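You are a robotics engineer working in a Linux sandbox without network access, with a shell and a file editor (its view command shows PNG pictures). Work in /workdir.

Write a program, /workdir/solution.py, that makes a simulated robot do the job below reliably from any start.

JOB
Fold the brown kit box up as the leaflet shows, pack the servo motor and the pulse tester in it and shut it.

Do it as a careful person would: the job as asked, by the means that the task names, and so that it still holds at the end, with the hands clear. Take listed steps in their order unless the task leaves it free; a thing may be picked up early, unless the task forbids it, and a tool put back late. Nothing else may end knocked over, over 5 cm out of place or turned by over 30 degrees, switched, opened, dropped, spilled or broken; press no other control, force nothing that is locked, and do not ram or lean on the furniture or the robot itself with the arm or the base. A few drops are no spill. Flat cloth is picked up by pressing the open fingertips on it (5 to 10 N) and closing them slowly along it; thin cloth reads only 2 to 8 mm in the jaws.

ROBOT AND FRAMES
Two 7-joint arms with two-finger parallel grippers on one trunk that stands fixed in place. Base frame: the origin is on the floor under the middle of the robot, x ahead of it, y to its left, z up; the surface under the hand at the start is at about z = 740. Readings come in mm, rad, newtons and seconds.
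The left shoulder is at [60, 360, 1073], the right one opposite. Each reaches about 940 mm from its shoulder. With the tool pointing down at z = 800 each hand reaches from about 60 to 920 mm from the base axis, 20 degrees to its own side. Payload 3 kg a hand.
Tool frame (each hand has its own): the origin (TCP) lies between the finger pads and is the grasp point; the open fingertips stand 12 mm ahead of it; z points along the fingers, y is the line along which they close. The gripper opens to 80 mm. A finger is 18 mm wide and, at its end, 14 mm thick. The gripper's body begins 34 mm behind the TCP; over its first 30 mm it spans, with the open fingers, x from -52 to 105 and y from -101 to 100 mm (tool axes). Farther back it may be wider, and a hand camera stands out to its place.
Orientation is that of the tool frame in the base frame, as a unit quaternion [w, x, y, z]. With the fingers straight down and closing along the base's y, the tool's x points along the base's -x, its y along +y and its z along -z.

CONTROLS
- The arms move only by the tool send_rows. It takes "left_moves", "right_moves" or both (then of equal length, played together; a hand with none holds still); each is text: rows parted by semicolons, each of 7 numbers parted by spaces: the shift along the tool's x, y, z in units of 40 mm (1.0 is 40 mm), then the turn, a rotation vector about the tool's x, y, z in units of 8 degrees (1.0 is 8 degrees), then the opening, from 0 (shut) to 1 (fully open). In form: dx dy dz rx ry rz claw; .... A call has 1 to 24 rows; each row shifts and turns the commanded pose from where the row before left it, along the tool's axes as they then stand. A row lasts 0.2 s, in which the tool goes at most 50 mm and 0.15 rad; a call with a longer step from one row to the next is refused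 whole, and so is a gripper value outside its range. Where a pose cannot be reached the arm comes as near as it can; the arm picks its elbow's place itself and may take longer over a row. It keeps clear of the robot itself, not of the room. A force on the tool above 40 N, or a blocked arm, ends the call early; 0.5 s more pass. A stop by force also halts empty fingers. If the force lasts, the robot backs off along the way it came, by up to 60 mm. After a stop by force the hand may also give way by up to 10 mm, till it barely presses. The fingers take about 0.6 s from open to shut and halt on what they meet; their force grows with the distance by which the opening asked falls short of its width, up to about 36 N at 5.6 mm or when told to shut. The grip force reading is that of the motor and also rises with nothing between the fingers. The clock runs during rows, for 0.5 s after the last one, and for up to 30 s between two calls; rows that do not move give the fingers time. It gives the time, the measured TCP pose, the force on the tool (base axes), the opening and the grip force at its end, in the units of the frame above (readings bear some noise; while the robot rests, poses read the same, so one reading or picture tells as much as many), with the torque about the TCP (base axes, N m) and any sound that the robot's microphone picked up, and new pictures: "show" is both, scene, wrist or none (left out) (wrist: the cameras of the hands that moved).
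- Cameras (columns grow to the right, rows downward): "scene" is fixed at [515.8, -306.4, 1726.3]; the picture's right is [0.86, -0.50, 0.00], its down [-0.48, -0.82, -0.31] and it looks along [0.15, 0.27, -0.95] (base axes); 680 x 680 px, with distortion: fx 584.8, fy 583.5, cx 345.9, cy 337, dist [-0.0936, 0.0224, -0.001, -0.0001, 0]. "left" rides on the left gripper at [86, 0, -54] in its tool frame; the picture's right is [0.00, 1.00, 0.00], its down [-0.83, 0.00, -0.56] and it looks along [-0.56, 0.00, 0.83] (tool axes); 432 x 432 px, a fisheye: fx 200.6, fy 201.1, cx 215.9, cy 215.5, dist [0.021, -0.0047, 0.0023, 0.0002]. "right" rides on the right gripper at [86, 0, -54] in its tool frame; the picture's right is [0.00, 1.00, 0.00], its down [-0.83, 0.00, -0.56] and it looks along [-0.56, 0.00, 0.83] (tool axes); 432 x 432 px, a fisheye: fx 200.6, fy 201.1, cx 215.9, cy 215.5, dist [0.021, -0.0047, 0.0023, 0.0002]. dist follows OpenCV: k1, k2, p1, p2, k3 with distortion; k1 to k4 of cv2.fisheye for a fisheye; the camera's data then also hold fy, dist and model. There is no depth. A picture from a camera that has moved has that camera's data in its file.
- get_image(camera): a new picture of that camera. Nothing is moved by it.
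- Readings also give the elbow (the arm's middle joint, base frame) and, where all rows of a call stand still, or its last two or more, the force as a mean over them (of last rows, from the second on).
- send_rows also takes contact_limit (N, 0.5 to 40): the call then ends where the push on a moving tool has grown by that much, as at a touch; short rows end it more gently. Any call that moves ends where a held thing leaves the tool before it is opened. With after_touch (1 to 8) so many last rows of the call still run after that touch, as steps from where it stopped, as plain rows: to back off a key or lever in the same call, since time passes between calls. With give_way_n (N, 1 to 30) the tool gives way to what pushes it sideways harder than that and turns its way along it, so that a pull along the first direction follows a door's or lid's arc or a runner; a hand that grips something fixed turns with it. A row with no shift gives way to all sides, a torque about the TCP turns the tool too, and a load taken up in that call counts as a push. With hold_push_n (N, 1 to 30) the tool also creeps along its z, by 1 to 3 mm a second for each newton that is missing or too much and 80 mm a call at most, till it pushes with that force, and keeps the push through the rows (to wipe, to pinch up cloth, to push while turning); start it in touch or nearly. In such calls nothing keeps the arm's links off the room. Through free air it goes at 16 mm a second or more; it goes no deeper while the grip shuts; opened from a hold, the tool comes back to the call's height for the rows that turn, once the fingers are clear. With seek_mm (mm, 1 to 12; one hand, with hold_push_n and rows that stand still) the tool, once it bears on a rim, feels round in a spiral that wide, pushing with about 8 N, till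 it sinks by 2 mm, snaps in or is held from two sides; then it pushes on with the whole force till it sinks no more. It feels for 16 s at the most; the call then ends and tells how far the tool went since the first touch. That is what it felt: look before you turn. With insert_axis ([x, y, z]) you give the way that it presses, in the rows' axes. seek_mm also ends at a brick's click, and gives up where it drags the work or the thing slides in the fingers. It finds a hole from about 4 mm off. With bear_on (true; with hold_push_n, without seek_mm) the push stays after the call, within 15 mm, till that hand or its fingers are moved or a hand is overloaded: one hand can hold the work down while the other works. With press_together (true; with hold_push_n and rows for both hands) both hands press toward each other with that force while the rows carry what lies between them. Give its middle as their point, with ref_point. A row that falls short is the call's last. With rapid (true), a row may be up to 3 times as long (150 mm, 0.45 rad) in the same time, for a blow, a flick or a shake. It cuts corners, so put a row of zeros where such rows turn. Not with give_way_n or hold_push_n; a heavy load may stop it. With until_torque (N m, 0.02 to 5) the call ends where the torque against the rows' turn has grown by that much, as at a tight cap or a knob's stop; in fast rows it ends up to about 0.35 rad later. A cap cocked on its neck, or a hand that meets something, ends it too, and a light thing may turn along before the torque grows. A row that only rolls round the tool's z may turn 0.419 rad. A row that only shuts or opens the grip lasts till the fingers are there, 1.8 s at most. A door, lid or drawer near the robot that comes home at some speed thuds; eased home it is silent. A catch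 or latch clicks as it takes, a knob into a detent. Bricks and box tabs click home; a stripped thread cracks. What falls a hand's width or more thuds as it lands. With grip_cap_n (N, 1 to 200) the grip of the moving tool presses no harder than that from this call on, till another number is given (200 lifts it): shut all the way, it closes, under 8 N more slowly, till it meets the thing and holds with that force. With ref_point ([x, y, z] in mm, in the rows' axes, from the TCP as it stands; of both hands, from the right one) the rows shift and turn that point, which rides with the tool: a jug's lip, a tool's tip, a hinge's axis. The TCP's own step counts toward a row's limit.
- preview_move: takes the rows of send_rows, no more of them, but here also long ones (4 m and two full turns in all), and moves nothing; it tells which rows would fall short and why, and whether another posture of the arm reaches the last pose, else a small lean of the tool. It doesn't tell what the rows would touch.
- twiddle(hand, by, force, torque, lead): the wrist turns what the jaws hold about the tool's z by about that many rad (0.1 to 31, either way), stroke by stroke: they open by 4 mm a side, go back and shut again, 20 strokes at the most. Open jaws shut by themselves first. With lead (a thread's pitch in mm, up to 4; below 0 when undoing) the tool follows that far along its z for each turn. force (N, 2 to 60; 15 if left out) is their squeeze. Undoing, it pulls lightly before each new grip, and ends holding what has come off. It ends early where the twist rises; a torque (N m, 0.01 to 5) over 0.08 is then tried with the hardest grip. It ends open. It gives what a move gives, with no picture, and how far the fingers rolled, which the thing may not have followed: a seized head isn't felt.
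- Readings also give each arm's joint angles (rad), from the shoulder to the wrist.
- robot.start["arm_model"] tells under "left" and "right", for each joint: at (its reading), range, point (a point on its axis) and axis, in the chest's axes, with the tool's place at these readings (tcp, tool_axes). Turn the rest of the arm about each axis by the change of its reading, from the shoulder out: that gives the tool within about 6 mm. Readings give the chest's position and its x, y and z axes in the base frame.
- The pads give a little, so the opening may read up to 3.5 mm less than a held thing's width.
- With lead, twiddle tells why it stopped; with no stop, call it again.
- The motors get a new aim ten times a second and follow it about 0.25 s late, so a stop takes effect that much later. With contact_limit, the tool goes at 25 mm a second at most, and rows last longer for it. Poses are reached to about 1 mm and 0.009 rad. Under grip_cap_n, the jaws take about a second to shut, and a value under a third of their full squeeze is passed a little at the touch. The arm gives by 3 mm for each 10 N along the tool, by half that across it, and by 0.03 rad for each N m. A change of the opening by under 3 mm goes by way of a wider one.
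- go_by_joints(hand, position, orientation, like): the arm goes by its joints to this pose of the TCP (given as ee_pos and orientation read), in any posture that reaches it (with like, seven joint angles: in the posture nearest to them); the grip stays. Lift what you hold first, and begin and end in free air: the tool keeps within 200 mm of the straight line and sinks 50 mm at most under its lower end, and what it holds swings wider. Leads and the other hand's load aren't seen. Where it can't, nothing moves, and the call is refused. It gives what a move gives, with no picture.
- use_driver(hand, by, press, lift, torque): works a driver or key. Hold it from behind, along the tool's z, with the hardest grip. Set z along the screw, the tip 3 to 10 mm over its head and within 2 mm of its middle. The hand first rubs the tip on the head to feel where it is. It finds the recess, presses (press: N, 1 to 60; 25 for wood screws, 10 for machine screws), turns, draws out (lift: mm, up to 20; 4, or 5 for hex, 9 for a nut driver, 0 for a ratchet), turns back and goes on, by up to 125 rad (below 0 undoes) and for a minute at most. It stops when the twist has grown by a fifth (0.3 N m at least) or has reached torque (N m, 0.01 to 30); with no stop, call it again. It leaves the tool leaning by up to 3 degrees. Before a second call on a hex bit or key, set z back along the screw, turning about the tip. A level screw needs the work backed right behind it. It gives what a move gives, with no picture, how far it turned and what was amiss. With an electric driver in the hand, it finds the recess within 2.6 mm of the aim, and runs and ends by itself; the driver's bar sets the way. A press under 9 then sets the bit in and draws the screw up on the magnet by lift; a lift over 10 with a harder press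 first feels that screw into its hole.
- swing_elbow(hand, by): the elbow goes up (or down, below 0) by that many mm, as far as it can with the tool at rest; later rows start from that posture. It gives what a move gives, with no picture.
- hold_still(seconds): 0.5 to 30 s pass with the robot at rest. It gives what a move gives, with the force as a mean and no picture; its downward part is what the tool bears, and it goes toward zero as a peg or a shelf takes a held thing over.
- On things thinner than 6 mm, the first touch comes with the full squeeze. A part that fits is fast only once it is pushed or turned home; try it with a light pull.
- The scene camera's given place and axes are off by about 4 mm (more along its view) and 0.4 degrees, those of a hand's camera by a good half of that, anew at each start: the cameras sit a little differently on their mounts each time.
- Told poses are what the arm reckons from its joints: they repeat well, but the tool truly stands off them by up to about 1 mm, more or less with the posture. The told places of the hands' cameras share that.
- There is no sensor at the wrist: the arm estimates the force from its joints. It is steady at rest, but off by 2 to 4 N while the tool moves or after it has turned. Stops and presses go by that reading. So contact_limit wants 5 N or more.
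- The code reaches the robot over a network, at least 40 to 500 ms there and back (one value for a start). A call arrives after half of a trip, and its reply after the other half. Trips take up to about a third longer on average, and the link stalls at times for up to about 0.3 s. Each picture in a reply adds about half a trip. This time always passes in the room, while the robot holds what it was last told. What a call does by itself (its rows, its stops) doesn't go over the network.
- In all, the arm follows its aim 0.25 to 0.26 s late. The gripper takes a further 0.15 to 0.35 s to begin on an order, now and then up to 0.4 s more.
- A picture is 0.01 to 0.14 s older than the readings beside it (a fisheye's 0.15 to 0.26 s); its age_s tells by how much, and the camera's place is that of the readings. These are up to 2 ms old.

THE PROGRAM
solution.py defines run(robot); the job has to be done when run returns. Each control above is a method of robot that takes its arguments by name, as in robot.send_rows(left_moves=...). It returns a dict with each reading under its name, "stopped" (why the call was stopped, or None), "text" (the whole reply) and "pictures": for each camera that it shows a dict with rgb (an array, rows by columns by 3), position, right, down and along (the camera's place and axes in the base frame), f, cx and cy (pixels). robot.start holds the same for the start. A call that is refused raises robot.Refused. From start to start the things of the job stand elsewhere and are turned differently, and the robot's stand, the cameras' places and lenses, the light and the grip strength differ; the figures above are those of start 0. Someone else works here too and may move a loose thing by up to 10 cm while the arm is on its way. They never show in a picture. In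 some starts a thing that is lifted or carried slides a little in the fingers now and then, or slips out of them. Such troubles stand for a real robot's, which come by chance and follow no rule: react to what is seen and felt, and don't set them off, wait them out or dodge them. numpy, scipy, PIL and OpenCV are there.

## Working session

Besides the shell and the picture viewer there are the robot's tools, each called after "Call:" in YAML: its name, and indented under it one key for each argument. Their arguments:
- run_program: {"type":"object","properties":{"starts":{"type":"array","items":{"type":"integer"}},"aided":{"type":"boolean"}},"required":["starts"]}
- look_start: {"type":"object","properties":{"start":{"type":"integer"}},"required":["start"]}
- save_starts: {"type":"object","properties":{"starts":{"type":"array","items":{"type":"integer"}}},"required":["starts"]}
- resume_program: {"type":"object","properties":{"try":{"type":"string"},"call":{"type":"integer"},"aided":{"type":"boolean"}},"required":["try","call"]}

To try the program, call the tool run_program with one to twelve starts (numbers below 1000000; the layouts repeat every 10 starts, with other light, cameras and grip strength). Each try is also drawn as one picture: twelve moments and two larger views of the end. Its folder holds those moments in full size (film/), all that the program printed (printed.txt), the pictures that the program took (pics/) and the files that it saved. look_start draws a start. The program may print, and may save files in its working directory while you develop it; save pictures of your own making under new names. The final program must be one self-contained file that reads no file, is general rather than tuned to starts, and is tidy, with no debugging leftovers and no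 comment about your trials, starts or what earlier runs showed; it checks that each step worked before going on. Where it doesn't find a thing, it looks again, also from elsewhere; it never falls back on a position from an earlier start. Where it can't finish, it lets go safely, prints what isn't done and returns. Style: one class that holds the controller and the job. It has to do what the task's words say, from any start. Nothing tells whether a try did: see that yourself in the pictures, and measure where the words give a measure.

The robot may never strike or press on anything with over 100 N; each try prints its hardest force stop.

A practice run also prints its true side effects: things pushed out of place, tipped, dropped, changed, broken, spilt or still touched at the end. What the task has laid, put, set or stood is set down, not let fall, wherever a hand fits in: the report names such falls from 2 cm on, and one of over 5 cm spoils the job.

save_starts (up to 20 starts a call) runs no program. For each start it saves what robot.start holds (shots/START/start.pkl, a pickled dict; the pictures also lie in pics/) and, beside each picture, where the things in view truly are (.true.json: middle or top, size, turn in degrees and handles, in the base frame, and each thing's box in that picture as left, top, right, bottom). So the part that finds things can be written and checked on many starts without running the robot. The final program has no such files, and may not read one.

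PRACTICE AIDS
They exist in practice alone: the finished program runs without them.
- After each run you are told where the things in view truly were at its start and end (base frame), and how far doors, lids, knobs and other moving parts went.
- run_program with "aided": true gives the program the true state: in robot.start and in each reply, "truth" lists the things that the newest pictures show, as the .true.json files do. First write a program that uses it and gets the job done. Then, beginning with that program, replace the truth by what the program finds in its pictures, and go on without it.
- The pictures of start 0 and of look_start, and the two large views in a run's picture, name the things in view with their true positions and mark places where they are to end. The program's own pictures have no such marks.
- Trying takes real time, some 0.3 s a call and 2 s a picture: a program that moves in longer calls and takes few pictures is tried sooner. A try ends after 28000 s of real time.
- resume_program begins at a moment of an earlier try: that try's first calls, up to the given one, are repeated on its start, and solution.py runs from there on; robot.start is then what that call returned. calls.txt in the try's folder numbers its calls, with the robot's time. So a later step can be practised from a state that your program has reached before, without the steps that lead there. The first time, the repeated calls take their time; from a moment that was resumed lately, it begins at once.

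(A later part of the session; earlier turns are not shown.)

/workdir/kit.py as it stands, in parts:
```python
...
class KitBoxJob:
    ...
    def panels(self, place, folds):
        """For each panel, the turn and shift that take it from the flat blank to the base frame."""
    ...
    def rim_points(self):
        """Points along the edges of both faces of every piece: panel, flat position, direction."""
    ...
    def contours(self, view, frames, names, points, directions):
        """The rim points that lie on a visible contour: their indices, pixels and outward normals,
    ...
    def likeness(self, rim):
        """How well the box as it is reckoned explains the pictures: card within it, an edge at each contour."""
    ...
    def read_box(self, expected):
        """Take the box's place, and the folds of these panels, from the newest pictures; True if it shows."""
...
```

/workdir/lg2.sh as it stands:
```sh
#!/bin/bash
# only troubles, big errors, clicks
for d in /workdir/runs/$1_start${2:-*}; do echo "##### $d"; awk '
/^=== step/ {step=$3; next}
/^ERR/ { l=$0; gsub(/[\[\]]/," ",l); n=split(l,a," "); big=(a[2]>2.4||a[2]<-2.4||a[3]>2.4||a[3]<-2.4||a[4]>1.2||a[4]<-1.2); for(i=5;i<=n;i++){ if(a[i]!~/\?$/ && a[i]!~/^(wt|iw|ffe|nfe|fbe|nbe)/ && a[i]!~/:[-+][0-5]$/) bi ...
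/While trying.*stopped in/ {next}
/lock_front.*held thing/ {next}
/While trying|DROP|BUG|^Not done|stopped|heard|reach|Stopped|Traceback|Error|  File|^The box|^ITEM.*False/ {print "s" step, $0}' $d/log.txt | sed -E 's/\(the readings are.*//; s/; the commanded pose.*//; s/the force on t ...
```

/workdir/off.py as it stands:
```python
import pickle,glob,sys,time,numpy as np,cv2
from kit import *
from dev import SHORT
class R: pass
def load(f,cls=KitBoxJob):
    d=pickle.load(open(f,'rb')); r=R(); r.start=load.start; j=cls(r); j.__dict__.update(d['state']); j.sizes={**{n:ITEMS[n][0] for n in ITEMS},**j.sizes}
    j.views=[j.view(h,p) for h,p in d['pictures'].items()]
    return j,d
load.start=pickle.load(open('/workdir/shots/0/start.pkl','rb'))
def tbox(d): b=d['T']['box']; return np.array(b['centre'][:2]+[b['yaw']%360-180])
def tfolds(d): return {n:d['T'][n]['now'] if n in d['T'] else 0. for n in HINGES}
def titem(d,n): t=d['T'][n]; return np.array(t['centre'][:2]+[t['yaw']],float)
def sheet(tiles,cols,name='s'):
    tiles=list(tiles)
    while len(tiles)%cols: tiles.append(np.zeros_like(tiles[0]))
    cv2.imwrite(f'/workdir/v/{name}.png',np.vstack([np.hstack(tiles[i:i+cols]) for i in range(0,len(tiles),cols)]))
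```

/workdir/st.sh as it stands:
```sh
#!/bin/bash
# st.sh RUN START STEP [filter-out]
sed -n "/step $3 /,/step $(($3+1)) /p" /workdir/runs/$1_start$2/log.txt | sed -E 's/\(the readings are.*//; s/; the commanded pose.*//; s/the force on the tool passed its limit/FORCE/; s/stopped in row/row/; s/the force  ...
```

Call:
run_program:
  starts: [53,60,61,62,64,65,66,67,68,69]
  aided: true

```text
start 53: the program ran to its end; ended at 708 s after 305 calls; force stops 0; side effects: none; picture: runs/047_start53/film.png
truly, at the start (base frame, mm): brown kit box middle [671.0, 14.0, 741.0], turned -167.0 degrees; servo motor middle [756.0, 218.0, 750.0], turned -95.0 degrees; brown kit box inside top [671.0, 12.0, 743.0], turned -167.0 degrees; pulse tester middle [882.0, 136.0, 750.0], turned -103.0 degrees; brown kit box right back ear middle [592.0, -117.0, 741.0], turned to 0.0 degrees (shut 90.0, open 0.0); brown kit box right lid wing middle [625.0, -221.0, 741.0], turned to 0.0 degrees (shut 90.0, open 0.0); brown kit box right side middle [568.0, -9.0, 741.0], turned to 0.0 degrees (shut 90.0, open 0.0); brown kit box inner wall middle [635.0, 175.0, 741.0], turned to 0.0 degrees (shut 90.0, open 0.0); brown kit box lid middle [718.0, -197.0, 741.0], turned to 0.0 degrees (shut 90.0, open 0.0); brown kit box back wall middle [695.0, -94.0, 741.0], turned to -0.0 degrees (shut 90.0, open 0.0); brown kit box wall top middle [641.0, 149.0, 741.0], turned to -0.0 degrees (shut 90.0, open 0.0); clogged carbon filter middle [660.0, 410.0, 754.0], turned -99.0 degrees; brown kit box right front ear middle [543.0, 101.0, 741.0], turned to -0.0 degrees (shut 90.0, open 0.0); brown kit box front wall middle [647.0, 122.0, 741.0], turned to -0.0 degrees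 (shut 90.0, open 0.0); brown kit box lid flap middle [740.0, -296.0, 741.0], turned to 0.0 degrees (shut 90.0, open 0.0); brown kit box left front ear middle [749.0, 146.0, 741.0], turned to -0.0 degrees (shut 90.0, open 0.0)
truly, at the end (base frame, mm): brown kit box middle [647.0, -38.0, 741.0], turned 180.0 degrees; brown kit box inside top [647.0, -40.0, 743.0], turned 180.0 degrees; clogged carbon filter middle [660.0, 410.0, 754.0], turned -99.0 degrees; white knob nut middle [800.0, 515.0, 823.0], turned -90.0 degrees; brown kit box back wall middle [646.0, -126.0, 766.0], turned to 87.5 degrees (shut 90.0, open 0.0); absorber grille middle [800.0, 590.0, 822.0], turned -90.0 degrees; brown kit box right lid wing middle [571.0, -42.0, 769.0], turned to 95.4 degrees (shut 90.0, open 0.0); brown kit box right side middle [565.0, -37.0, 766.0], turned to 90.2 degrees (shut 90.0, open 0.0); smoke absorber middle [800.0, 590.0, 783.0], turned -90.0 degrees; brown kit box wall top middle [647.0, 46.0, 790.0], turned to 76.4 degrees (shut 90.0, open 0.0); brown kit box lid middle [647.0, -45.0, 787.0], turned to 94.1 degrees (shut 90.0, open 0.0)
truly, parts that move: brown kit box right back ear turns from 90 (shut) to 0 (open) degrees: 0 at the start, -30.6 to 162.4 on the way, 89.4 at the end; brown kit box right lid wing turns from 90 (shut) to 0 (open) degrees: 0 at the start, 0 to 172 on the way, 95.4 at the end; brown kit box right side turns from 90 (shut) to 0 (open) degrees: 0 at the start, 0 to 147.8 on the way, 90.2 at the end; brown kit box inner wall turns from 90 (shut) to 0 (open) degrees: 0 at the start, 0 to 121.1 on the way, 102.5 at the end; brown kit box lid turns from 90 (shut) to 0 (open) degrees: 0 at the start, -0.7 to 94.1 on the way,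 94.1 at the end; brown kit box back wall turns from 90 (shut) to 0 (open) degrees: -0 at the start, -1.7 to 90.5 on the way, 87.5 at the end; brown kit box wall top turns from 90 (shut) to 0 (open) degrees: -0 at the start, -0.2 to 80.6 on the way, 76.4 at the end; brown kit box right front ear turns from 90 (shut) to 0 (open) degrees: -0 at the start, -30.7 to 159.1 on the way, 89.6 at the end

start 60: the program ran to its end; ended at 650 s after 288 calls; force stops 0; side effects: none; picture: runs/047_start60/film.png
truly, at the start (base frame, mm): brown kit box middle [680.0, -113.0, 741.0], turned 177.0 degrees; servo motor middle [675.0, 140.0, 750.0], turned 103.0 degrees; brown kit box inside top [680.0, -114.0, 743.0], turned 177.0 degrees; pulse tester middle [881.0, 118.0, 750.0], turned -160.0 degrees; clogged carbon filter middle [660.0, 310.0, 754.0], turned -99.0 degrees; brown kit box back wall middle [675.0, -223.0, 741.0], turned to -0.0 degrees (shut 90.0, open 0.0); brown kit box right back ear middle [569.0, -218.0, 741.0], turned to 0.0 degrees (shut 90.0, open 0.0); brown kit box inner wall middle [687.0, 52.0, 741.0], turned to 0.0 degrees (shut 90.0, open 0.0); brown kit box right side middle [574.0, -108.0, 741.0], turned to 0.0 degrees (shut 90.0, open 0.0); brown kit box right front ear middle [579.0, 4.0, 741.0], turned to -0.0 degrees (shut 90.0, open 0.0); brown kit box wall top middle [686.0, 25.0, 741.0], turned to -0.0 degrees (shut 90.0, open 0.0); brown kit box lid middle [670.0, -329.0, 741.0], turned to 0.0 degrees (shut 90.0, open 0.0); brown kit box right lid wing middle [575.0, -328.0, 741.0], turned to 0.0 degrees (shut 90.0, open 0.0); brown kit box left back ear middle [780.0, -227.0, 741.0], turned to 0.0 degrees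 (shut 90.0, open 0.0); brown kit box front wall middle [685.0, -2.0, 741.0], turned to -0.0 degrees (shut 90.0, open 0.0); brown kit box left side middle [785.0, -117.0, 741.0], turned to 0.0 degrees (shut 90.0, open 0.0)
truly, at the end (base frame, mm): brown kit box middle [647.0, -36.0, 741.0], turned -180.0 degrees; brown kit box inside top [647.0, -38.0, 743.0], turned -180.0 degrees; clogged carbon filter middle [660.0, 310.0, 754.0], turned -99.0 degrees; white knob nut middle [800.0, 415.0, 823.0], turned -90.0 degrees; absorber grille middle [800.0, 490.0, 822.0], turned -90.0 degrees; brown kit box back wall middle [647.0, -124.0, 766.0], turned to 87.5 degrees (shut 90.0, open 0.0); smoke absorber middle [800.0, 490.0, 783.0], turned -90.0 degrees; brown kit box right lid wing middle [572.0, -41.0, 769.0], turned to 95.4 degrees (shut 90.0, open 0.0); brown kit box right side middle [566.0, -36.0, 766.0], turned to 90.3 degrees (shut 90.0, open 0.0); brown kit box wall top middle [647.0, 47.0, 790.0], turned to 79.4 degrees (shut 90.0, open 0.0); brown kit box lid middle [647.0, -43.0, 788.0], turned to 93.7 degrees (shut 90.0, open 0.0)
truly, parts that move: brown kit box back wall turns from 90 (shut) to 0 (open) degrees: -0 at the start, -1.9 to 90.5 on the way, 87.5 at the end; brown kit box right back ear turns from 90 (shut) to 0 (open) degrees: 0 at the start, -28.4 to 166.5 on the way, 89.4 at the end; brown kit box inner wall turns from 90 (shut) to 0 (open) degrees: 0 at the start, 0 to 121.7 on the way, 99.6 at the end; brown kit box right side turns from 90 (shut) to 0 (open) degrees: 0 at the start, 0 to 147.2 on the way, 90.3 at the end; brown kit box right front ear turns from 90 (shut) to 0 (open) degrees: -0 at the start, -28.5 to 157.4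 on the way, 89.6 at the end; brown kit box wall top turns from 90 (shut) to 0 (open) degrees: -0 at the start, -0.2 to 81.6 on the way, 79.4 at the end; brown kit box lid turns from 90 (shut) to 0 (open) degrees: 0 at the start, -0.9 to 93.7 on the way, 93.7 at the end; brown kit box right lid wing turns from 90 (shut) to 0 (open) degrees: 0 at the start, 0 to 172 on the way, 95.4 at the end

start 61: the program ran to its end; ended at 853 s after 349 calls; force stops 0; side effects: none; picture: runs/047_start61/film.png
truly, at the start (base frame, mm): brown kit box middle [742.0, -58.0, 741.0], turned -178.0 degrees; servo motor middle [632.0, 201.0, 750.0], turned 151.0 degrees; brown kit box inside top [742.0, -59.0, 743.0], turned -178.0 degrees; pulse tester middle [740.0, 195.0, 750.0], turned -61.0 degrees; brown kit box right lid wing middle [655.0, -281.0, 741.0], turned to 0.0 degrees (shut 90.0, open 0.0); brown kit box right back ear middle [641.0, -172.0, 741.0], turned to 0.0 degrees (shut 90.0, open 0.0); brown kit box lid middle [750.0, -274.0, 741.0], turned to 0.0 degrees (shut 90.0, open 0.0); brown kit box lid flap middle [754.0, -374.0, 741.0], turned to 0.0 degrees (shut 90.0, open 0.0); brown kit box back wall middle [746.0, -168.0, 741.0], turned to -0.0 degrees (shut 90.0, open 0.0); brown kit box left lid wing middle [846.0, -273.0, 741.0], turned to 0.0 degrees (shut 90.0, open 0.0); brown kit box right side middle [636.0, -62.0, 741.0], turned to 0.0 degrees (shut 90.0, open 0.0); brown kit box left back ear middle [851.0, -163.0, 741.0], turned to 0.0 degrees (shut 90.0, open 0.0); clogged carbon filter middle [660.0, 360.0, 754.0], turned -99.0 degrees; brown kit box left side middle [847.0, -53.0, 741.0], turned to 0.0 degrees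 (shut 90.0, open 0.0); brown kit box right front ear middle [632.0, 51.0, 741.0], turned to -0.0 degrees (shut 90.0, open 0.0); brown kit box front wall middle [737.0, 53.0, 741.0], turned to -0.0 degrees (shut 90.0, open 0.0)
truly, at the end (base frame, mm): brown kit box middle [649.0, -38.0, 741.0], turned 180.0 degrees; brown kit box inside top [649.0, -39.0, 743.0], turned 180.0 degrees; clogged carbon filter middle [660.0, 360.0, 754.0], turned -99.0 degrees; white knob nut middle [800.0, 465.0, 823.0], turned -90.0 degrees; absorber grille middle [800.0, 540.0, 822.0], turned -90.0 degrees; brown kit box back wall middle [648.0, -125.0, 766.0], turned to 87.4 degrees (shut 90.0, open 0.0); smoke absorber middle [800.0, 540.0, 783.0], turned -90.0 degrees; white knob nut middle [800.0, 615.0, 823.0], turned -90.0 degrees; brown kit box right lid wing middle [573.0, -41.0, 770.0], turned to 96.0 degrees (shut 90.0, open 0.0); brown kit box right side middle [567.0, -37.0, 766.0], turned to 90.7 degrees (shut 90.0, open 0.0); brown kit box wall top middle [649.0, 46.0, 790.0], turned to 80.6 degrees (shut 90.0, open 0.0); brown kit box lid middle [649.0, -45.0, 788.0], turned to 93.4 degrees (shut 90.0, open 0.0)
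truly, parts that move: brown kit box right lid wing turns from 90 (shut) to 0 (open) degrees: 0 at the start, 0 to 172 on the way, 96 at the end; brown kit box right back ear turns from 90 (shut) to 0 (open) degrees: 0 at the start, -27.7 to 167 on the way, 89.5 at the end; brown kit box lid turns from 90 (shut) to 0 (open) degrees: 0 at the start, -0.8 to 93.4 on the way, 93.4 at the end; brown kit box lid flap turns from 90 (shut) to 0 (open) degrees: 0 at the start, 0 to 91.2 on the way, 86.2 at the end; brown kit box back wall turns from 90 (shut) to 0 (open) degrees: -0 at the start, -1.8 to 90.5 on the way, 87.4 at the end; brown kit box left lid wing turns from 90 (shut) to 0 (open) degrees: 0 at the start, 0 to 172 on the way, 95.9 at the end; brown kit box right side turns from 90 (shut) to 0 (open) degrees: 0 at the start, 0 to 146.6 on the way, 90.7 at the end; brown kit box left back ear turns from 90 (shut) to 0 (open) degrees: 0 at the start, -27.9 to 162.5 on the way, 89.5 at the end

start 62: the program ran to its end; ended at 716 s after 306 calls; force stops 0; side effects: none; picture: runs/047_start62/film.png
truly, at the start (base frame, mm): brown kit box middle [663.0, -180.0, 741.0], turned 175.0 degrees; servo motor middle [893.0, -98.0, 750.0], turned 45.0 degrees; brown kit box inside top [662.0, -182.0, 743.0], turned 175.0 degrees; pulse tester middle [853.0, 10.0, 750.0], turned 151.0 degrees; brown kit box right back ear middle [547.0, -280.0, 741.0], turned to 0.0 degrees (shut 90.0, open 0.0); brown kit box right lid wing middle [547.0, -390.0, 741.0], turned to 0.0 degrees (shut 90.0, open 0.0); clogged carbon filter middle [660.0, 160.0, 754.0], turned -99.0 degrees; white knob nut middle [800.0, 265.0, 823.0], turned -90.0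 degrees; brown kit box lid middle [643.0, -395.0, 741.0], turned to 0.0 degrees (shut 90.0, open 0.0); brown kit box back wall middle [652.0, -290.0, 741.0], turned to -0.0 degrees (shut 90.0, open 0.0); brown kit box right side middle [557.0, -170.0, 741.0], turned to -0.0 degrees (shut 90.0, open 0.0); absorber grille middle [800.0, 340.0, 822.0], turned -90.0 degrees; brown kit box lid flap middle [633.0, -496.0, 741.0], turned to 0.0 degrees (shut 90.0, open 0.0); brown kit box left lid wing middle [737.0, -407.0, 741.0], turned to 0.0 degrees (shut 90.0, open 0.0); brown kit box left back ear middle [757.0, -300.0, 741.0], turned to 0.0 degrees (shut 90.0, open 0.0); brown kit box inner wall middle [678.0, -16.0, 741.0], turned to 0.0 degrees (shut 90.0, open 0.0)
truly, at the end (base frame, mm): brown kit box middle [572.0, -40.0, 741.0], turned -178.0 degrees; servo motor middle [728.0, -15.0, 750.0], turned 45.0 degrees; brown kit box inside top [572.0, -42.0, 743.0], turned -178.0 degrees; pulse tester middle [853.0, 10.0, 750.0], turned 151.0 degrees; brown kit box wall top middle [569.0, 43.0, 790.0], turned to 80.0 degrees (shut 90.0, open 0.0); brown kit box inner wall middle [570.0, 39.0, 767.0], turned to 99.0 degrees (shut 90.0, open 0.0); brown kit box front wall middle [569.0, 47.0, 766.0], turned to 89.5 degrees (shut 90.0, open 0.0); brown kit box left side middle [654.0, -38.0, 766.0], turned to 88.7 degrees (shut 90.0, open 0.0); brown kit box right side middle [490.0, -43.0, 766.0], turned to 89.0 degrees (shut 90.0, open 0.0); brown kit box left back ear middle [629.0, -123.0, 766.0], turned to 86.6 degrees (shut 90.0, open 0.0); clogged carbon filter middle [660.0, 160.0, 754.0], turned -99.0 degrees; brown kit box right back ear middle [519.0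, -127.0, 766.0], turned to 86.1 degrees (shut 90.0, open 0.0); brown kit box back wall middle [575.0, -151.0, 742.0], turned to 0.3 degrees (shut 90.0, open 0.0); brown kit box lid flap middle [581.0, -357.0, 757.0], turned to -0.0 degrees (shut 90.0, open 0.0); brown kit box lid middle [578.0, -256.0, 748.0], turned to 4.5 degrees (shut 90.0, open 0.0); brown kit box left lid wing middle [674.0, -256.0, 749.0], turned to -0.0 degrees (shut 90.0, open 0.0)
truly, parts that move: brown kit box right back ear turns from 90 (shut) to 0 (open) degrees: 0 at the start, -25.2 to 167.5 on the way, 86.1 at the end; brown kit box right lid wing turns from 90 (shut) to 0 (open) degrees: 0 at the start, 0 to 0 on the way, -0 at the end; brown kit box lid turns from 90 (shut) to 0 (open) degrees: 0 at the start, -0.8 to 43.5 on the way, 4.5 at the end; brown kit box back wall turns from 90 (shut) to 0 (open) degrees: -0 at the start, -1.8 to 35.5 on the way, 0.3 at the end; brown kit box right side turns from 90 (shut) to 0 (open) degrees: -0 at the start, -0 to 145.7 on the way, 89 at the end; brown kit box lid flap turns from 90 (shut) to 0 (open) degrees: 0 at the start, 0 to 2.4 on the way, -0 at the end; brown kit box left lid wing turns from 90 (shut) to 0 (open) degrees: 0 at the start, 0 to 0 on the way, -0 at the end; brown kit box left back ear turns from 90 (shut) to 0 (open) degrees: 0 at the start, -28 to 160.8 on the way, 86.6 at the end

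start 64: the program ran to its end; ended at 855 s after 312 calls; force stops 0; side effects: none; picture: runs/047_start64/film.png
truly, at the start (base frame, mm): brown kit box middle [750.0, -248.0, 741.0], turned -177.0 degrees; servo motor middle [620.0, 98.0, 750.0], turned -50.0 degrees; brown kit box inside top [750.0, -250.0, 743.0], turned -177.0 degrees; pulse tester middle [769.0, 0.0, 750.0], turned -99.0 degrees; brown kit box right side middle [645.0, -254.0, 741.0], turned to 0.0 degrees (shut 90.0, open 0.0); brown kit box right back ear middle [651.0, -364.0, 741.0], turned to 0.0 degrees (shut 90.0, open 0.0); brown kit box right front ear middle [639.0, -142.0, 741.0], turned to -0.0 degrees (shut 90.0, open 0.0); clogged carbon filter middle [660.0, 260.0, 754.0], turned -99.0 degrees; brown kit box right lid wing middle [667.0, -473.0, 741.0], turned to 0.0 degrees (shut 90.0, open 0.0); brown kit box back wall middle [756.0, -359.0, 741.0], turned to -0.0 degrees (shut 90.0, open 0.0); brown kit box front wall middle [744.0, -138.0, 741.0], turned to -0.0 degrees (shut 90.0, open 0.0); white knob nut middle [800.0, 365.0, 823.0], turned -90.0 degrees; brown kit box wall top middle [743.0, -110.0, 741.0], turned to -0.0 degrees (shut 90.0, open 0.0); brown kit box lid middle [762.0, -464.0, 741.0], turned to 0.0 degrees (shut 90.0, open 0.0); brown kit box inner wall middle [741.0, -83.0, 741.0], turned to 0.0 degrees (shut 90.0, open 0.0)
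truly, at the end (base frame, mm): clogged carbon filter middle [660.0, 260.0, 754.0], turned -99.0 degrees; white knob nut middle [800.0, 365.0, 823.0], turned -90.0 degrees; absorber grille middle [800.0, 440.0, 822.0], turned -90.0 degrees; white knob nut middle [800.0, 515.0, 823.0], turned -90.0 degrees; brown kit box back wall middle [648.0, -124.0, 766.0], turned to 87.5 degrees (shut 90.0, open 0.0); smoke absorber middle [800.0, 440.0, 783.0], turned -90.0 degrees; brown kit box right lid wing middle [574.0, -40.0, 769.0], turned to 96.6 degrees (shut 90.0, open 0.0); brown kit box right side middle [567.0, -36.0, 766.0], turned to 90.1 degrees (shut 90.0, open 0.0); brown kit box wall top middle [649.0, 47.0, 790.0], turned to 78.3 degrees (shut 90.0, open 0.0)
truly, parts that move: brown kit box right side turns from 90 (shut) to 0 (open) degrees: 0 at the start, 0 to 147.2 on the way, 90.1 at the end; brown kit box right back ear turns from 90 (shut) to 0 (open) degrees: 0 at the start, -28.3 to 162.1 on the way, 89.4 at the end; brown kit box right front ear turns from 90 (shut) to 0 (open) degrees: -0 at the start, -28.3 to 160.3 on the way, 89.6 at the end; brown kit box right lid wing turns from 90 (shut) to 0 (open) degrees: 0 at the start, 0 to 172 on the way, 96.6 at the end; brown kit box back wall turns from 90 (shut) to 0 (open) degrees: -0 at the start, -1.8 to 90.5 on the way, 87.5 at the end; brown kit box front wall turns from 90 (shut) to 0 (open) degrees: -0 at the start, -0 to 93.3 on the way, 89.5 at the end; brown kit box wall top turns from 90 (shut) to 0 (open) degrees: -0 at the start, -0.2 to 80.8 on the way, 78.3 at the end; brown kit box lid turns from 90 (shut) to 0 (open) degrees: 0 at the start, -0.8 to 93.9 on the way, 93.9 at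 the end

start 65: the program ran to its end; ended at 786 s after 333 calls; force stops 0; side effects: none; picture: runs/047_start65/film.png
truly, at the start (base frame, mm): brown kit box middle [709.0, -165.0, 741.0], turned -174.0 degrees; servo motor middle [801.0, 134.0, 750.0], turned 85.0 degrees; brown kit box inside top [709.0, -167.0, 743.0], turned -174.0 degrees; pulse tester middle [710.0, 130.0, 750.0], turned -145.0 degrees; brown kit box right back ear middle [615.0, -285.0, 741.0], turned to 0.0 degrees (shut 90.0, open 0.0); brown kit box back wall middle [720.0, -275.0, 741.0], turned to -0.0 degrees (shut 90.0, open 0.0); brown kit box right side middle [604.0, -176.0, 741.0], turned to 0.0 degrees (shut 90.0, open 0.0); brown kit box right lid wing middle [636.0, -393.0, 741.0], turned to 0.0 degrees (shut 90.0, open 0.0); brown kit box lid middle [731.0, -380.0, 741.0], turned to 0.0 degrees (shut 90.0, open 0.0); brown kit box left back ear middle [825.0, -264.0, 741.0], turned to 0.0 degrees (shut 90.0, open 0.0); brown kit box right front ear middle [593.0, -64.0, 741.0], turned to -0.0 degrees (shut 90.0, open 0.0); brown kit box left lid wing middle [826.0, -374.0, 741.0], turned to 0.0 degrees (shut 90.0, open 0.0); clogged carbon filter middle [710.0, 310.0, 754.0], turned -99.0 degrees; brown kit box left side middle [814.0, -155.0, 741.0], turned to 0.0 degrees (shut 90.0, open 0.0); brown kit box lid flap middle [740.0, -481.0, 741.0], turned to 0.0 degrees (shut 90.0, open 0.0); brown kit box front wall middle [698.0, -55.0, 741.0], turned to -0.0 degrees (shut 90.0, open 0.0)
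truly, at the end (base frame, mm): brown kit box middle [698.0, 13.0, 741.0], turned 180.0 degrees; brown kit box inside top [698.0, 11.0, 743.0], turned 180.0 degrees; clogged carbon filter middle [710.0, 310.0, 754.0], turned -99.0 degrees; white knob nut middle [850.0, 415.0, 823.0], turned -90.0 degrees; bit box middle [401.0, -787.0, 877.0], turned -118.0 degrees; absorber grille middle [850.0, 490.0, 822.0], turned -90.0 degrees; brown kit box wall top middle [699.0, 97.0, 790.0], turned to 77.0 degrees (shut 90.0, open 0.0); brown kit box front wall middle [699.0, 100.0, 766.0], turned to 89.6 degrees (shut 90.0, open 0.0); brown kit box inner wall middle [699.0, 93.0, 767.0], turned to 101.9 degrees (shut 90.0, open 0.0); brown kit box lid flap middle [699.0, 88.0, 768.0], turned to 86.4 degrees (shut 90.0, open 0.0)
truly, parts that move: brown kit box right back ear turns from 90 (shut) to 0 (open) degrees: 0 at the start, -25.7 to 163.4 on the way, 89.4 at the end; brown kit box back wall turns from 90 (shut) to 0 (open) degrees: -0 at the start, -2 to 90.5 on the way, 87.4 at the end; brown kit box right side turns from 90 (shut) to 0 (open) degrees: 0 at the start, 0 to 145.9 on the way, 90.4 at the end; brown kit box right lid wing turns from 90 (shut) to 0 (open) degrees: 0 at the start, 0 to 172 on the way, 95.8 at the end; brown kit box lid turns from 90 (shut) to 0 (open) degrees: 0 at the start, -1 to 93.3 on the way, 93.3 at the end; brown kit box left back ear turns from 90 (shut) to 0 (open) degrees: 0 at the start, -26.7 to 161.7 on the way, 89.6 at the end; brown kit box right front ear turns from 90 (shut) to 0 (open) degrees: -0 at the start, -25.7 to 158.8 on the way, 89.6 at the end; brown kit box left lid wing turns from 90 (shut) to 0 (open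) degrees: 0 at the start, 0 to 172 on the way, 95.3 at the end

start 66: the program ran to its end; ended at 702 s after 289 calls; force stops 0; side effects: none; picture: runs/047_start66/film.png
truly, at the start (base frame, mm): brown kit box middle [738.0, -176.0, 741.0], turned 173.0 degrees; servo motor middle [603.0, 4.0, 750.0], turned -48.0 degrees; brown kit box inside top [738.0, -177.0, 743.0], turned 173.0 degrees; pulse tester middle [651.0, 122.0, 750.0], turned 85.0 degrees; brown kit box right back ear middle [620.0, -271.0, 741.0], turned to 0.0 degrees (shut 90.0, open 0.0); brown kit box right side middle [634.0, -162.0, 741.0], turned to 0.0 degrees (shut 90.0, open 0.0); brown kit box right lid wing middle [615.0, -381.0, 741.0], turned to 0.0 degrees (shut 90.0, open 0.0); brown kit box right front ear middle [648.0, -51.0, 741.0], turned to -0.0 degrees (shut 90.0, open 0.0); clogged carbon filter middle [660.0, 310.0, 754.0], turned -99.0 degrees; brown kit box back wall middle [724.0, -286.0, 741.0], turned to -0.0 degrees (shut 90.0, open 0.0); brown kit box lid middle [711.0, -390.0, 741.0], turned to 0.0 degrees (shut 90.0, open 0.0); brown kit box front wall middle [753.0, -66.0, 741.0], turned to -0.0 degrees (shut 90.0, open 0.0); brown kit box wall top middle [756.0, -39.0, 741.0], turned to -0.0 degrees (shut 90.0, open 0.0); white knob nut middle [800.0, 415.0, 823.0], turned -90.0 degrees; brown kit box inner wall middle [760.0, -12.0, 741.0], turned to 0.0 degrees (shut 90.0, open 0.0); brown kit box lid flap middle [698.0, -490.0, 741.0], turned to 0.0 degrees (shut 90.0, open 0.0)
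truly, at the end (base frame, mm): clogged carbon filter middle [660.0, 310.0, 754.0], turned -99.0 degrees; white knob nut middle [800.0, 415.0, 823.0], turned -90.0 degrees; absorber grille middle [800.0, 490.0, 822.0], turned -90.0 degrees; brown kit box back wall middle [646.0, -126.0, 766.0], turned to 87.5 degrees (shut 90.0, open 0.0); white knob nut middle [800.0, 565.0, 823.0], turned -90.0 degrees; smoke absorber middle [800.0, 490.0, 783.0], turned -90.0 degrees; brown kit box right lid wing middle [571.0, -42.0, 769.0], turned to 95.7 degrees (shut 90.0, open 0.0); brown kit box right side middle [566.0, -37.0, 766.0], turned to 91.6 degrees (shut 90.0, open 0.0); brown kit box wall top middle [647.0, 46.0, 790.0], turned to 77.1 degrees (shut 90.0, open 0.0); brown kit box lid middle [647.0, -45.0, 788.0], turned to 93.6 degrees (shut 90.0, open 0.0)
truly, parts that move: brown kit box right back ear turns from 90 (shut) to 0 (open) degrees: 0 at the start, -25.4 to 163.9 on the way, 89.5 at the end; brown kit box right side turns from 90 (shut) to 0 (open) degrees: 0 at the start, 0 to 145.8 on the way, 91.6 at the end; brown kit box right lid wing turns from 90 (shut) to 0 (open) degrees: 0 at the start, 0 to 172 on the way, 95.7 at the end; brown kit box right front ear turns from 90 (shut) to 0 (open) degrees: -0 at the start, -25.4 to 158.5 on the way, 89.6 at the end; brown kit box back wall turns from 90 (shut) to 0 (open) degrees: -0 at the start, -1.8 to 90.5 on the way, 87.5 at the end; brown kit box lid turns from 90 (shut) to 0 (open) degrees: 0 at the start, -0.8 to 93.6 on the way, 93.6 at the end; brown kit box front wall turns from 90 (shut) to 0 (open) degrees: -0 at the start, -0 to 93.5 on the way, 89.6 at the end; brown kit box wall top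 turns from 90 (shut) to 0 (open) degrees: -0 at the start, -0.2 to 80.4 on the way, 77.1 at the end

start 67: the program ran to its end; ended at 694 s after 293 calls; force stops 0; side effects: none; picture: runs/047_start67/film.png
truly, at the start (base frame, mm): brown kit box middle [712.0, 0.0, 741.0], turned -164.0 degrees; servo motor middle [734.0, 214.0, 750.0], turned 170.0 degrees; brown kit box inside top [712.0, -2.0, 743.0], turned -164.0 degrees; pulse tester middle [828.0, 304.0, 750.0], turned 115.0 degrees; brown kit box right back ear middle [641.0, -136.0, 741.0], turned to 0.0 degrees (shut 90.0, open 0.0); brown kit box right side middle [610.0, -30.0, 741.0], turned to -0.0 degrees (shut 90.0, open 0.0); brown kit box right lid wing middle [681.0, -238.0, 741.0], turned to 0.0 degrees (shut 90.0, open 0.0); brown kit box back wall middle [742.0, -107.0, 741.0], turned to -0.0 degrees (shut 90.0, open 0.0); brown kit box right front ear middle [579.0, 78.0, 741.0], turned to -0.0 degrees (shut 90.0, open 0.0); brown kit box lid middle [772.0, -208.0, 741.0], turned to 0.0 degrees (shut 90.0, open 0.0); brown kit box front wall middle [681.0, 106.0, 741.0], turned to -0.0 degrees (shut 90.0, open 0.0); brown kit box wall top middle [673.0, 132.0, 741.0], turned to 0.0 degrees (shut 90.0, open 0.0); clogged carbon filter middle [660.0, 410.0, 754.0], turned -99.0 degrees; brown kit box inner wall middle [666.0, 158.0, 741.0], turned to 0.0 degrees (shut 90.0, open 0.0); brown kit box left back ear middle [844.0, -77.0, 742.0], turned to 0.0 degrees (shut 90.0, open 0.0); brown kit box left side middle [813.0, 29.0, 741.0], turned to -0.0 degrees (shut 90.0, open 0.0)
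truly, at the end (base frame, mm): brown kit box inside top [646.0, -40.0, 743.0], turned -180.0 degrees; clogged carbon filter middle [660.0, 410.0, 754.0], turned -99.0 degrees; white knob nut middle [800.0, 515.0, 823.0], turned -90.0 degrees; brown kit box back wall middle [647.0, -126.0, 766.0], turned to 87.5 degrees (shut 90.0, open 0.0); absorber grille middle [800.0, 590.0, 822.0], turned -90.0 degrees; brown kit box right lid wing middle [571.0, -43.0, 769.0], turned to 95.8 degrees (shut 90.0, open 0.0); brown kit box right side middle [566.0, -39.0, 766.0], turned to 91.6 degrees (shut 90.0, open 0.0); smoke absorber middle [800.0, 590.0, 783.0], turned -90.0 degrees; brown kit box wall top middle [646.0, 45.0, 790.0], turned to 78.4 degrees (shut 90.0, open 0.0); brown kit box lid middle [647.0, -46.0, 787.0], turned to 94.1 degrees (shut 90.0, open 0.0)
truly, parts that move: brown kit box right back ear turns from 90 (shut) to 0 (open) degrees: 0 at the start, -28.2 to 167.1 on the way, 91.6 at the end; brown kit box right side turns from 90 (shut) to 0 (open) degrees: -0 at the start, -0 to 147.2 on the way, 91.6 at the end; brown kit box right lid wing turns from 90 (shut) to 0 (open) degrees: 0 at the start, 0 to 172 on the way, 95.8 at the end; brown kit box back wall turns from 90 (shut) to 0 (open) degrees: -0 at the start, -1.7 to 90.5 on the way, 87.5 at the end; brown kit box right front ear turns from 90 (shut) to 0 (open) degrees: -0 at the start, -28.2 to 159 on the way, 89.6 at the end; brown kit box lid turns from 90 (shut) to 0 (open) degrees: 0 at the start, -0.7 to 94.1 on the way, 94.1 at the end; brown kit box front wall turns from 90 (shut) to 0 (open) degrees: -0 at the start, -0 to 93.2 on the way, 89.5 at the end; brown kit box wall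 top turns from 90 (shut) to 0 (open) degrees: 0 at the start, -0.2 to 80.6 on the way, 78.4 at the end

start 68: the program ran to its end; ended at 702 s after 298 calls; force stops 0; side effects: none; picture: runs/047_start68/film.png
truly, at the start (base frame, mm): brown kit box middle [666.0, -11.0, 741.0], turned -178.0 degrees; servo motor middle [846.0, 310.0, 750.0], turned 101.0 degrees; brown kit box inside top [666.0, -13.0, 743.0], turned -178.0 degrees; pulse tester middle [815.0, 200.0, 750.0], turned -75.0 degrees; brown kit box right lid wing middle [579.0, -235.0, 741.0], turned to 0.0 degrees (shut 90.0, open 0.0); brown kit box right back ear middle [565.0, -126.0, 741.0], turned to 0.0 degrees (shut 90.0, open 0.0); brown kit box lid middle [675.0, -228.0, 741.0], turned to 0.0 degrees (shut 90.0, open 0.0); brown kit box back wall middle [671.0, -122.0, 741.0], turned to -0.0 degrees (shut 90.0, open 0.0); brown kit box right side middle [561.0, -16.0, 741.0], turned to 0.0 degrees (shut 90.0, open 0.0); brown kit box lid flap middle [679.0, -328.0, 741.0], turned to 0.0 degrees (shut 90.0, open 0.0); brown kit box left lid wing middle [771.0, -227.0, 741.0], turned to 0.0 degrees (shut 90.0, open 0.0); brown kit box left back ear middle [776.0, -117.0, 741.0], turned to 0.0 degrees (shut 90.0, open 0.0); brown kit box left side middle [772.0, -7.0, 741.0], turned to 0.0 degrees (shut 90.0, open 0.0); brown kit box right front ear middle [556.0, 97.0, 741.0], turned to -0.0 degrees (shut 90.0, open 0.0); brown kit box front wall middle [662.0, 99.0, 741.0], turned to -0.0 degrees (shut 90.0, open 0.0); brown kit box wall top middle [661.0, 127.0, 741.0], turned to -0.0 degrees (shut 90.0, open 0.0)
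truly, at the end (base frame, mm): brown kit box inside top [648.0, -38.0, 743.0], turned 180.0 degrees; clogged carbon filter middle [660.0, 410.0, 754.0], turned -99.0 degrees; white knob nut middle [800.0, 515.0, 823.0], turned -90.0 degrees; brown kit box back wall middle [648.0, -124.0, 766.0], turned to 87.5 degrees (shut 90.0, open 0.0); absorber grille middle [800.0, 590.0, 822.0], turned -90.0 degrees; brown kit box right lid wing middle [573.0, -41.0, 769.0], turned to 95.8 degrees (shut 90.0, open 0.0); brown kit box right side middle [567.0, -36.0, 766.0], turned to 91.0 degrees (shut 90.0, open 0.0); smoke absorber middle [800.0, 590.0, 783.0], turned -90.0 degrees; brown kit box wall top middle [648.0, 47.0, 790.0], turned to 77.8 degrees (shut 90.0, open 0.0)
truly, parts that move: brown kit box right lid wing turns from 90 (shut) to 0 (open) degrees: 0 at the start, 0 to 172 on the way, 95.8 at the end; brown kit box right back ear turns from 90 (shut) to 0 (open) degrees: 0 at the start, -30.5 to 167.7 on the way, 89.5 at the end; brown kit box lid turns from 90 (shut) to 0 (open) degrees: 0 at the start, -0.8 to 93.9 on the way, 93.9 at the end; brown kit box back wall turns from 90 (shut) to 0 (open) degrees: -0 at the start, -1.7 to 90.5 on the way, 87.5 at the end; brown kit box right side turns from 90 (shut) to 0 (open) degrees: 0 at the start, 0 to 147.8 on the way, 91 at the end; brown kit box lid flap turns from 90 (shut) to 0 (open) degrees: 0 at the start, 0 to 91.6 on the way, 85.8 at the end; brown kit box left lid wing turns from 90 (shut) to 0 (open) degrees: 0 at the start, 0 to 172 on the way, 95.4 at the end; brown kit box left back ear turns from 90 (shut) to 0 (open) degrees: 0 at the start, -26.7 to 163.2 on the way, 89.7 at the end

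start 69: the program ran to its end; ended at 778 s after 314 calls; force stops 0; side effects: none; picture: runs/047_start69/film.png
truly, at the start (base frame, mm): brown kit box middle [713.0, -223.0, 741.0], turned -167.0 degrees; servo motor middle [676.0, 27.0, 750.0], turned -173.0 degrees; brown kit box inside top [714.0, -225.0, 743.0], turned -167.0 degrees; pulse tester middle [802.0, 64.0, 750.0], turned 172.0 degrees; clogged carbon filter middle [660.0, 260.0, 754.0], turned -99.0 degrees; brown kit box right back ear middle [636.0, -354.0, 741.0], turned to 0.0 degrees (shut 90.0, open 0.0); brown kit box right side middle [610.0, -247.0, 741.0], turned to 0.0 degrees (shut 90.0, open 0.0); brown kit box right lid wing middle [670.0, -458.0, 741.0], turned to 0.0 degrees (shut 90.0, open 0.0); white knob nut middle [800.0, 365.0, 823.0], turned -90.0 degrees; brown kit box inner wall middle [676.0, -62.0, 741.0], turned to 0.0 degrees (shut 90.0, open 0.0); brown kit box right front ear middle [585.0, -137.0, 741.0], turned to -0.0 degrees (shut 90.0, open 0.0); brown kit box back wall middle [739.0, -331.0, 741.0], turned to -0.0 degrees (shut 90.0, open 0.0); brown kit box wall top middle [682.0, -88.0, 741.0], turned to -0.0 degrees (shut 90.0, open 0.0); absorber grille middle [800.0, 440.0, 822.0], turned -90.0 degrees; brown kit box lid middle [762.0, -434.0, 741.0], turned to 0.0 degrees (shut 90.0, open 0.0); brown kit box front wall middle [688.0, -115.0, 741.0], turned to -0.0 degrees (shut 90.0, open 0.0)
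truly, at the end (base frame, mm): brown kit box middle [648.0, -38.0, 741.0], turned 180.0 degrees; brown kit box inside top [648.0, -40.0, 743.0], turned 180.0 degrees; clogged carbon filter middle [660.0, 260.0, 754.0], turned -99.0 degrees; white knob nut middle [800.0, 365.0, 823.0], turned -90.0 degrees; absorber grille middle [800.0, 440.0, 822.0], turned -90.0 degrees; smoke absorber middle [800.0, 440.0, 783.0], turned -90.0 degrees; brown kit box back wall middle [648.0, -126.0, 766.0], turned to 87.5 degrees (shut 90.0, open 0.0); brown kit box right lid wing middle [573.0, -42.0, 770.0], turned to 96.1 degrees (shut 90.0, open 0.0); brown kit box right side middle [567.0, -38.0, 766.0], turned to 90.7 degrees (shut 90.0, open 0.0); brown kit box wall top middle [648.0, 45.0, 790.0], turned to 76.6 degrees (shut 90.0, open 0.0); brown kit box lid middle [648.0, -45.0, 788.0], turned to 93.5 degrees (shut 90.0, open 0.0)
truly, parts that move: brown kit box right back ear turns from 90 (shut) to 0 (open) degrees: 0 at the start, -28.3 to 162.9 on the way, 89.5 at the end; brown kit box right side turns from 90 (shut) to 0 (open) degrees: 0 at the start, 0 to 147.2 on the way, 90.7 at the end; brown kit box right lid wing turns from 90 (shut) to 0 (open) degrees: 0 at the start, 0 to 172 on the way, 96.1 at the end; brown kit box inner wall turns from 90 (shut) to 0 (open) degrees: 0 at the start, 0 to 121.8 on the way, 102.3 at the end; brown kit box right front ear turns from 90 (shut) to 0 (open) degrees: -0 at the start, -28.4 to 160.6 on the way, 89.6 at the end; brown kit box back wall turns from 90 (shut) to 0 (open) degrees: -0 at the start, -1.9 to 90.5 on the way, 87.5 at the end; brown kit box wall top turns from 90 (shut) to 0 (open) degrees: -0 at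 the start, -0.2 to 81.3 on the way, 76.6 at the end; brown kit box lid turns from 90 (shut) to 0 (open) degrees: 0 at the start, -1 to 93.5 on the way, 93.5 at the end
```

```bash
cd /workdir; ./lg2.sh 047 '*' 170 | sed 's/lock_front.*heard/heard/'; grep -a go_by runs/047*/calls.txt
```

```text
##### /workdir/runs/047_start53
s6   [132 t=296] heard: click, click
s17 ERR [ 0.4 -1.3 -0.5] ffe:-4 nfe:-4 fbe:-7? nbe:-7? lid:-6 
s19 The box is folded, packed and shut.
##### /workdir/runs/047_start60
s6   [126 t=274] heard: click, click
s19 The box is folded, packed and shut.
##### /workdir/runs/047_start61
s6   [197 t=444] heard: click, click
s19 The box is folded, packed and shut.
##### /workdir/runs/047_start62
s1 ITEM servo motor False None  truth [893. -98.  45.] tilt 0
s6   [140 t=316] heard: click, click
s6 ITEM servo motor False [ 893.9 -100.3   32. ]  truth [893. -98.  45.] tilt 0
s7 While trying to hand the servo motor over: the servo motor is not between the fingers
s10 ERR [-1.  -1.7 -0.6] ffe:-5 nfe:-5 wt:-13 iw:-6 bw:+27 
s10 ERR [-0.2 -1.4 -0.4] ffe:-5 nfe:-5 wt:-12 iw:-6 bw:+39? lid:-10 
s10 ERR [-0.3 -1.3 -0.4] ffe:-4 nfe:-5 wt:-12 iw:-6 bw:+39 lid:-10? 
s10 ERR [-0.1 -1.1 -0.3] ffe:-4 nfe:-5 wt:-12 iw:-6 bw:+38? lid:-8 
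s10 ERR [-0.3 -1.3 -0.4] ffe:-5 nfe:-5 wt:-12 iw:-6 bw:+38 lid:-8? 
s10 ERR [-0.1 -1.1 -0.2] ffe:-5 nfe:-5 wt:-12 iw:-6 bw:+35? lid:-6 
s10 ERR [-0.1 -0.8 -0.2] ffe:-5 nfe:-5 wt:-12 iw:-6 bw:+36 lid:-6? 
s10 ERR [-1.2 -1.5 -0. ] ffe:-5 nfe:-5 wt:-12 iw:-6 bw:+36 lid:-5? 
s10 ERR [-0.6 -1.3 -0.6] ffe:-5 nfe:-5 wt:-12 iw:-6 bw:+39? lid:-9 
s10 While trying to fold the box: could not lay the lid down
s10 Not done: fold the box, pack the servo motor and the pulse tester, shut the box, push it onto the table, see that it has stayed shut, move the hands clear.
##### /workdir/runs/047_start64
s6   [164 t=434] heard: click, click
s19 The box is folded, packed and shut.
##### /workdir/runs/047_start65
s6   [139 t=320] heard: click, click
s15 While trying to pack the pulse tester: the pulse tester is not between the fingers
s16   [285 t=662] pack>set_down l[703.9  47.7 823.8] F[-2.4 -1.9 -0.7] o12 stopped in row 9 (left hand): the held thing left the tool
s18 ERR [-0.4 -0.6 -0.6] ffe:-4 nfe:-5 fbe:-6? nbe:-4? iw:-4 flap:-19 
s19 The box is folded, packed and shut.
##### /workdir/runs/047_start66
s6   [142 t=334] heard: click, click
s19 The box is folded, packed and shut.
##### /workdir/runs/047_start67
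s6   [143 t=325] heard: click, click
s17 ERR [ 0.5 -0.3  0. ] nfe:-4 fbe:-5 nbe:-7? wt:-6 iw:-11 lid:-7 
s19 The box is folded, packed and shut.
##### /workdir/runs/047_start68
s1 ITEM servo motor False None  truth [846. 310. 101.] tilt 0
s6   [135 t=300] heard: click, click
s6 ITEM servo motor False [852.3 309.7 101. ]  truth [846. 310. 101.] tilt 0
s14 ITEM servo motor False [863.3 311.3   2. ]  truth [846. 310. 101.] tilt 0
s19 The box is folded, packed and shut.
##### /workdir/runs/047_start69
s6   [140 t=335] heard: click, click
s19 The box is folded, packed and shut.
runs/047_start53/calls.txt:6 18.5 s go_by_joints
```

```bash
cd /workdir; ./st.sh 047 62 10 | grep -a "BOX\|==" | head -8; ls runs/047_start62/box_* | xargs -n1 basename | tr '\n' ' '; grep -a "step 10\|step 9" runs/047_start62/log.txt; cat tv5.py | head -40
```

```text
=== step 10 at call 214: lay the lid down
BOX [571.5 -42.5   0.3] fs=90 ns=89 ffe=85 nfe=85 fbe=84 nbe=85 fw=90 wt=67 iw=94 bw=29 lid=6 cpu 5.5
== set the servo motor aside
== set the pulse tester aside
BOX [571.  -42.7   0.4] fs=90 ns=89 ffe=85 nfe=85 fbe=84 nbe=85 fw=89 wt=67 iw=94 bw=29 lid=6 cpu 0.8
BOX [570.8 -42.4   0.6] fs=90 ns=89 ffe=85 nfe=85 fbe=84 nbe=85 fw=89 wt=67 iw=94 bw=40 lid=-4 cpu 2.5
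== set the servo motor aside
== set the pulse tester aside
box_0017_x.pkl box_0031_x.pkl box_0042_x.pkl box_0054_x.pkl box_0075_x.pkl box_0094_x.pkl box_0105_x.pkl box_0147_x.pkl box_0192_x.pkl box_0200_x.pkl box_0214_x.pkl box_0225_x.pkl box_0230_x.pkl box_0241_x.pkl box_0246_x.pkl box_0257_x.pkl box_0262_x.pkl box_0273_x.pkl box_0278_x.pkl box_0289_x.pkl box_0294_x.pkl box_0305_x.pkl === step 9 at call 187: raise the back wall
=== step 10 at call 214: lay the lid down
import os; os.environ['OMP_NUM_THREADS']=os.environ['OPENBLAS_NUM_THREADS']='1'
from off import *
from multiprocessing import Pool
cv2.setNumThreads(1); np.set_printoptions(precision=1,suppress=True)
def exp(d):
    c=d['changed']
    if isinstance(c,dict): return c
    T=tfolds(d); B=d['state']['folds']
    if not c: return {}
    if 'side' in c[0]: return dict(zip(c,(80.,-10.,-10.)))
    if 'ear' in c[0]: return dict.fromkeys(c,85.)
    if c[0]=='front wall': return dict(zip(c,(49.,27.,0.) if B['front wall']<20 else (90.,80.,100.)))
    if len(c)==3: return dict(zip(c,(88.,93.,86.)))
    if c[0]=='back wall': return dict(zip(c,(37.,17.) if B['back wall']>20 else (1.,4.)))
    return {c[0]:97. if 'wing' in c[0] else 50.}
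def one(a):
    f,g=a
    j,d=load(f); e=exp(d)
    if g:
        j2,d2=load(g); e=exp(d2); j.folds=tfolds(d); j.box=tbox(d)+(1,1,.4)
    t0=time.process_time(); sh=[]; fb=j.fit_box
    j.fit_box=lambda *a,**k:(sh.append(fb(*a,**k)),sh[-1])[1]
    ok=j.read_box(e); T=tfolds(d); err=j.box-tbox(d)
    bad=np.abs(err*(1,1,2)).max()>2.6 or any(abs(j.folds[n]-T[n])>6 for n in e) or not ok
    return bad,f"{'!!' if bad else '  '}{f[5:15]} {f[-10:-6]}{'F' if g else ' '} {ok} sh{np.round(sh[1::2],2).tolist()} {err} "+' '.join('%s %.0f/%.0f'%(SHORT[n],j.folds[n],T[n]) for n in e)+' %.0fs'%(time.process_time()-t0)
if __name__=='__main__':
    jobs=[]
    for r in sorted(sum([glob.glob('runs/'+p) for p in sys.argv[2:]],[])):
        fs=sorted(glob.glob(r+'/box_*.pkl'))
        if 's' in sys.argv[1]: jobs+=[(f,None) for f in fs]
        if 'f' in sys.argv[1]: jobs+=[(f,g) for f,g in zip(fs,fs[1:]) if pickle.load(open(g,'rb'))['changed']]
    with Pool(2) as p:
        n=0
        for bad,line in p.imap(one,jobs):
            n+=1
            if bad or 'v' in sys.argv[1]: print(line,flush=True)
        print(n,'cases')
```

```bash
cd /workdir; cat > tv6.py <<'E'
from off import *
def draw(j,view,col,im,k=2):
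    rim=j.rim_points(); _,px,_,_=j.contours(view,j.panels(j.box,j.folds),*rim)
    for p in px: cv2.circle(im,(int(k*p[0]+k/2),int(k*p[1]+k/2)),1,col,-1)
f=sys.argv[1]; j,d=load(f); j.read_box(d['changed']); rim=j.rim_points()
print(j.folds['back wall'],j.folds['lid'],j.likeness(rim))
ims=[cv2.resize(v['lens']['rgb'][:,:,::-1],None,fx=2,fy=2) for v in j.views]
for v,im in zip(j.views,ims): draw(j,v,(0,0,255),im)
for n in d['changed']: j.folds[n]=tfolds(d)[n]
print(j.folds['back wall'],j.folds['lid'],j.likeness(rim))
for v,im in zip(j.views,ims): draw(j,v,(255,255,0),im)
cs=[cv2.cvtColor(cv2.resize(np.uint8(127+127*v['card']),None,fx=2,fy=2),cv2.COLOR_GRAY2BGR) for v in j.views]
cv2.imwrite('v/s.png',np.vstack([np.hstack([i[:700,100:800] for i in ims]),np.hstack([i[:700,100:800] for i in cs])]))
E
python tv6.py runs/047_start62/box_0225_x.pkl
```

```text
28.92794391310673 5.658765058142668 877.37335
35.5 5.8 891.8404
```

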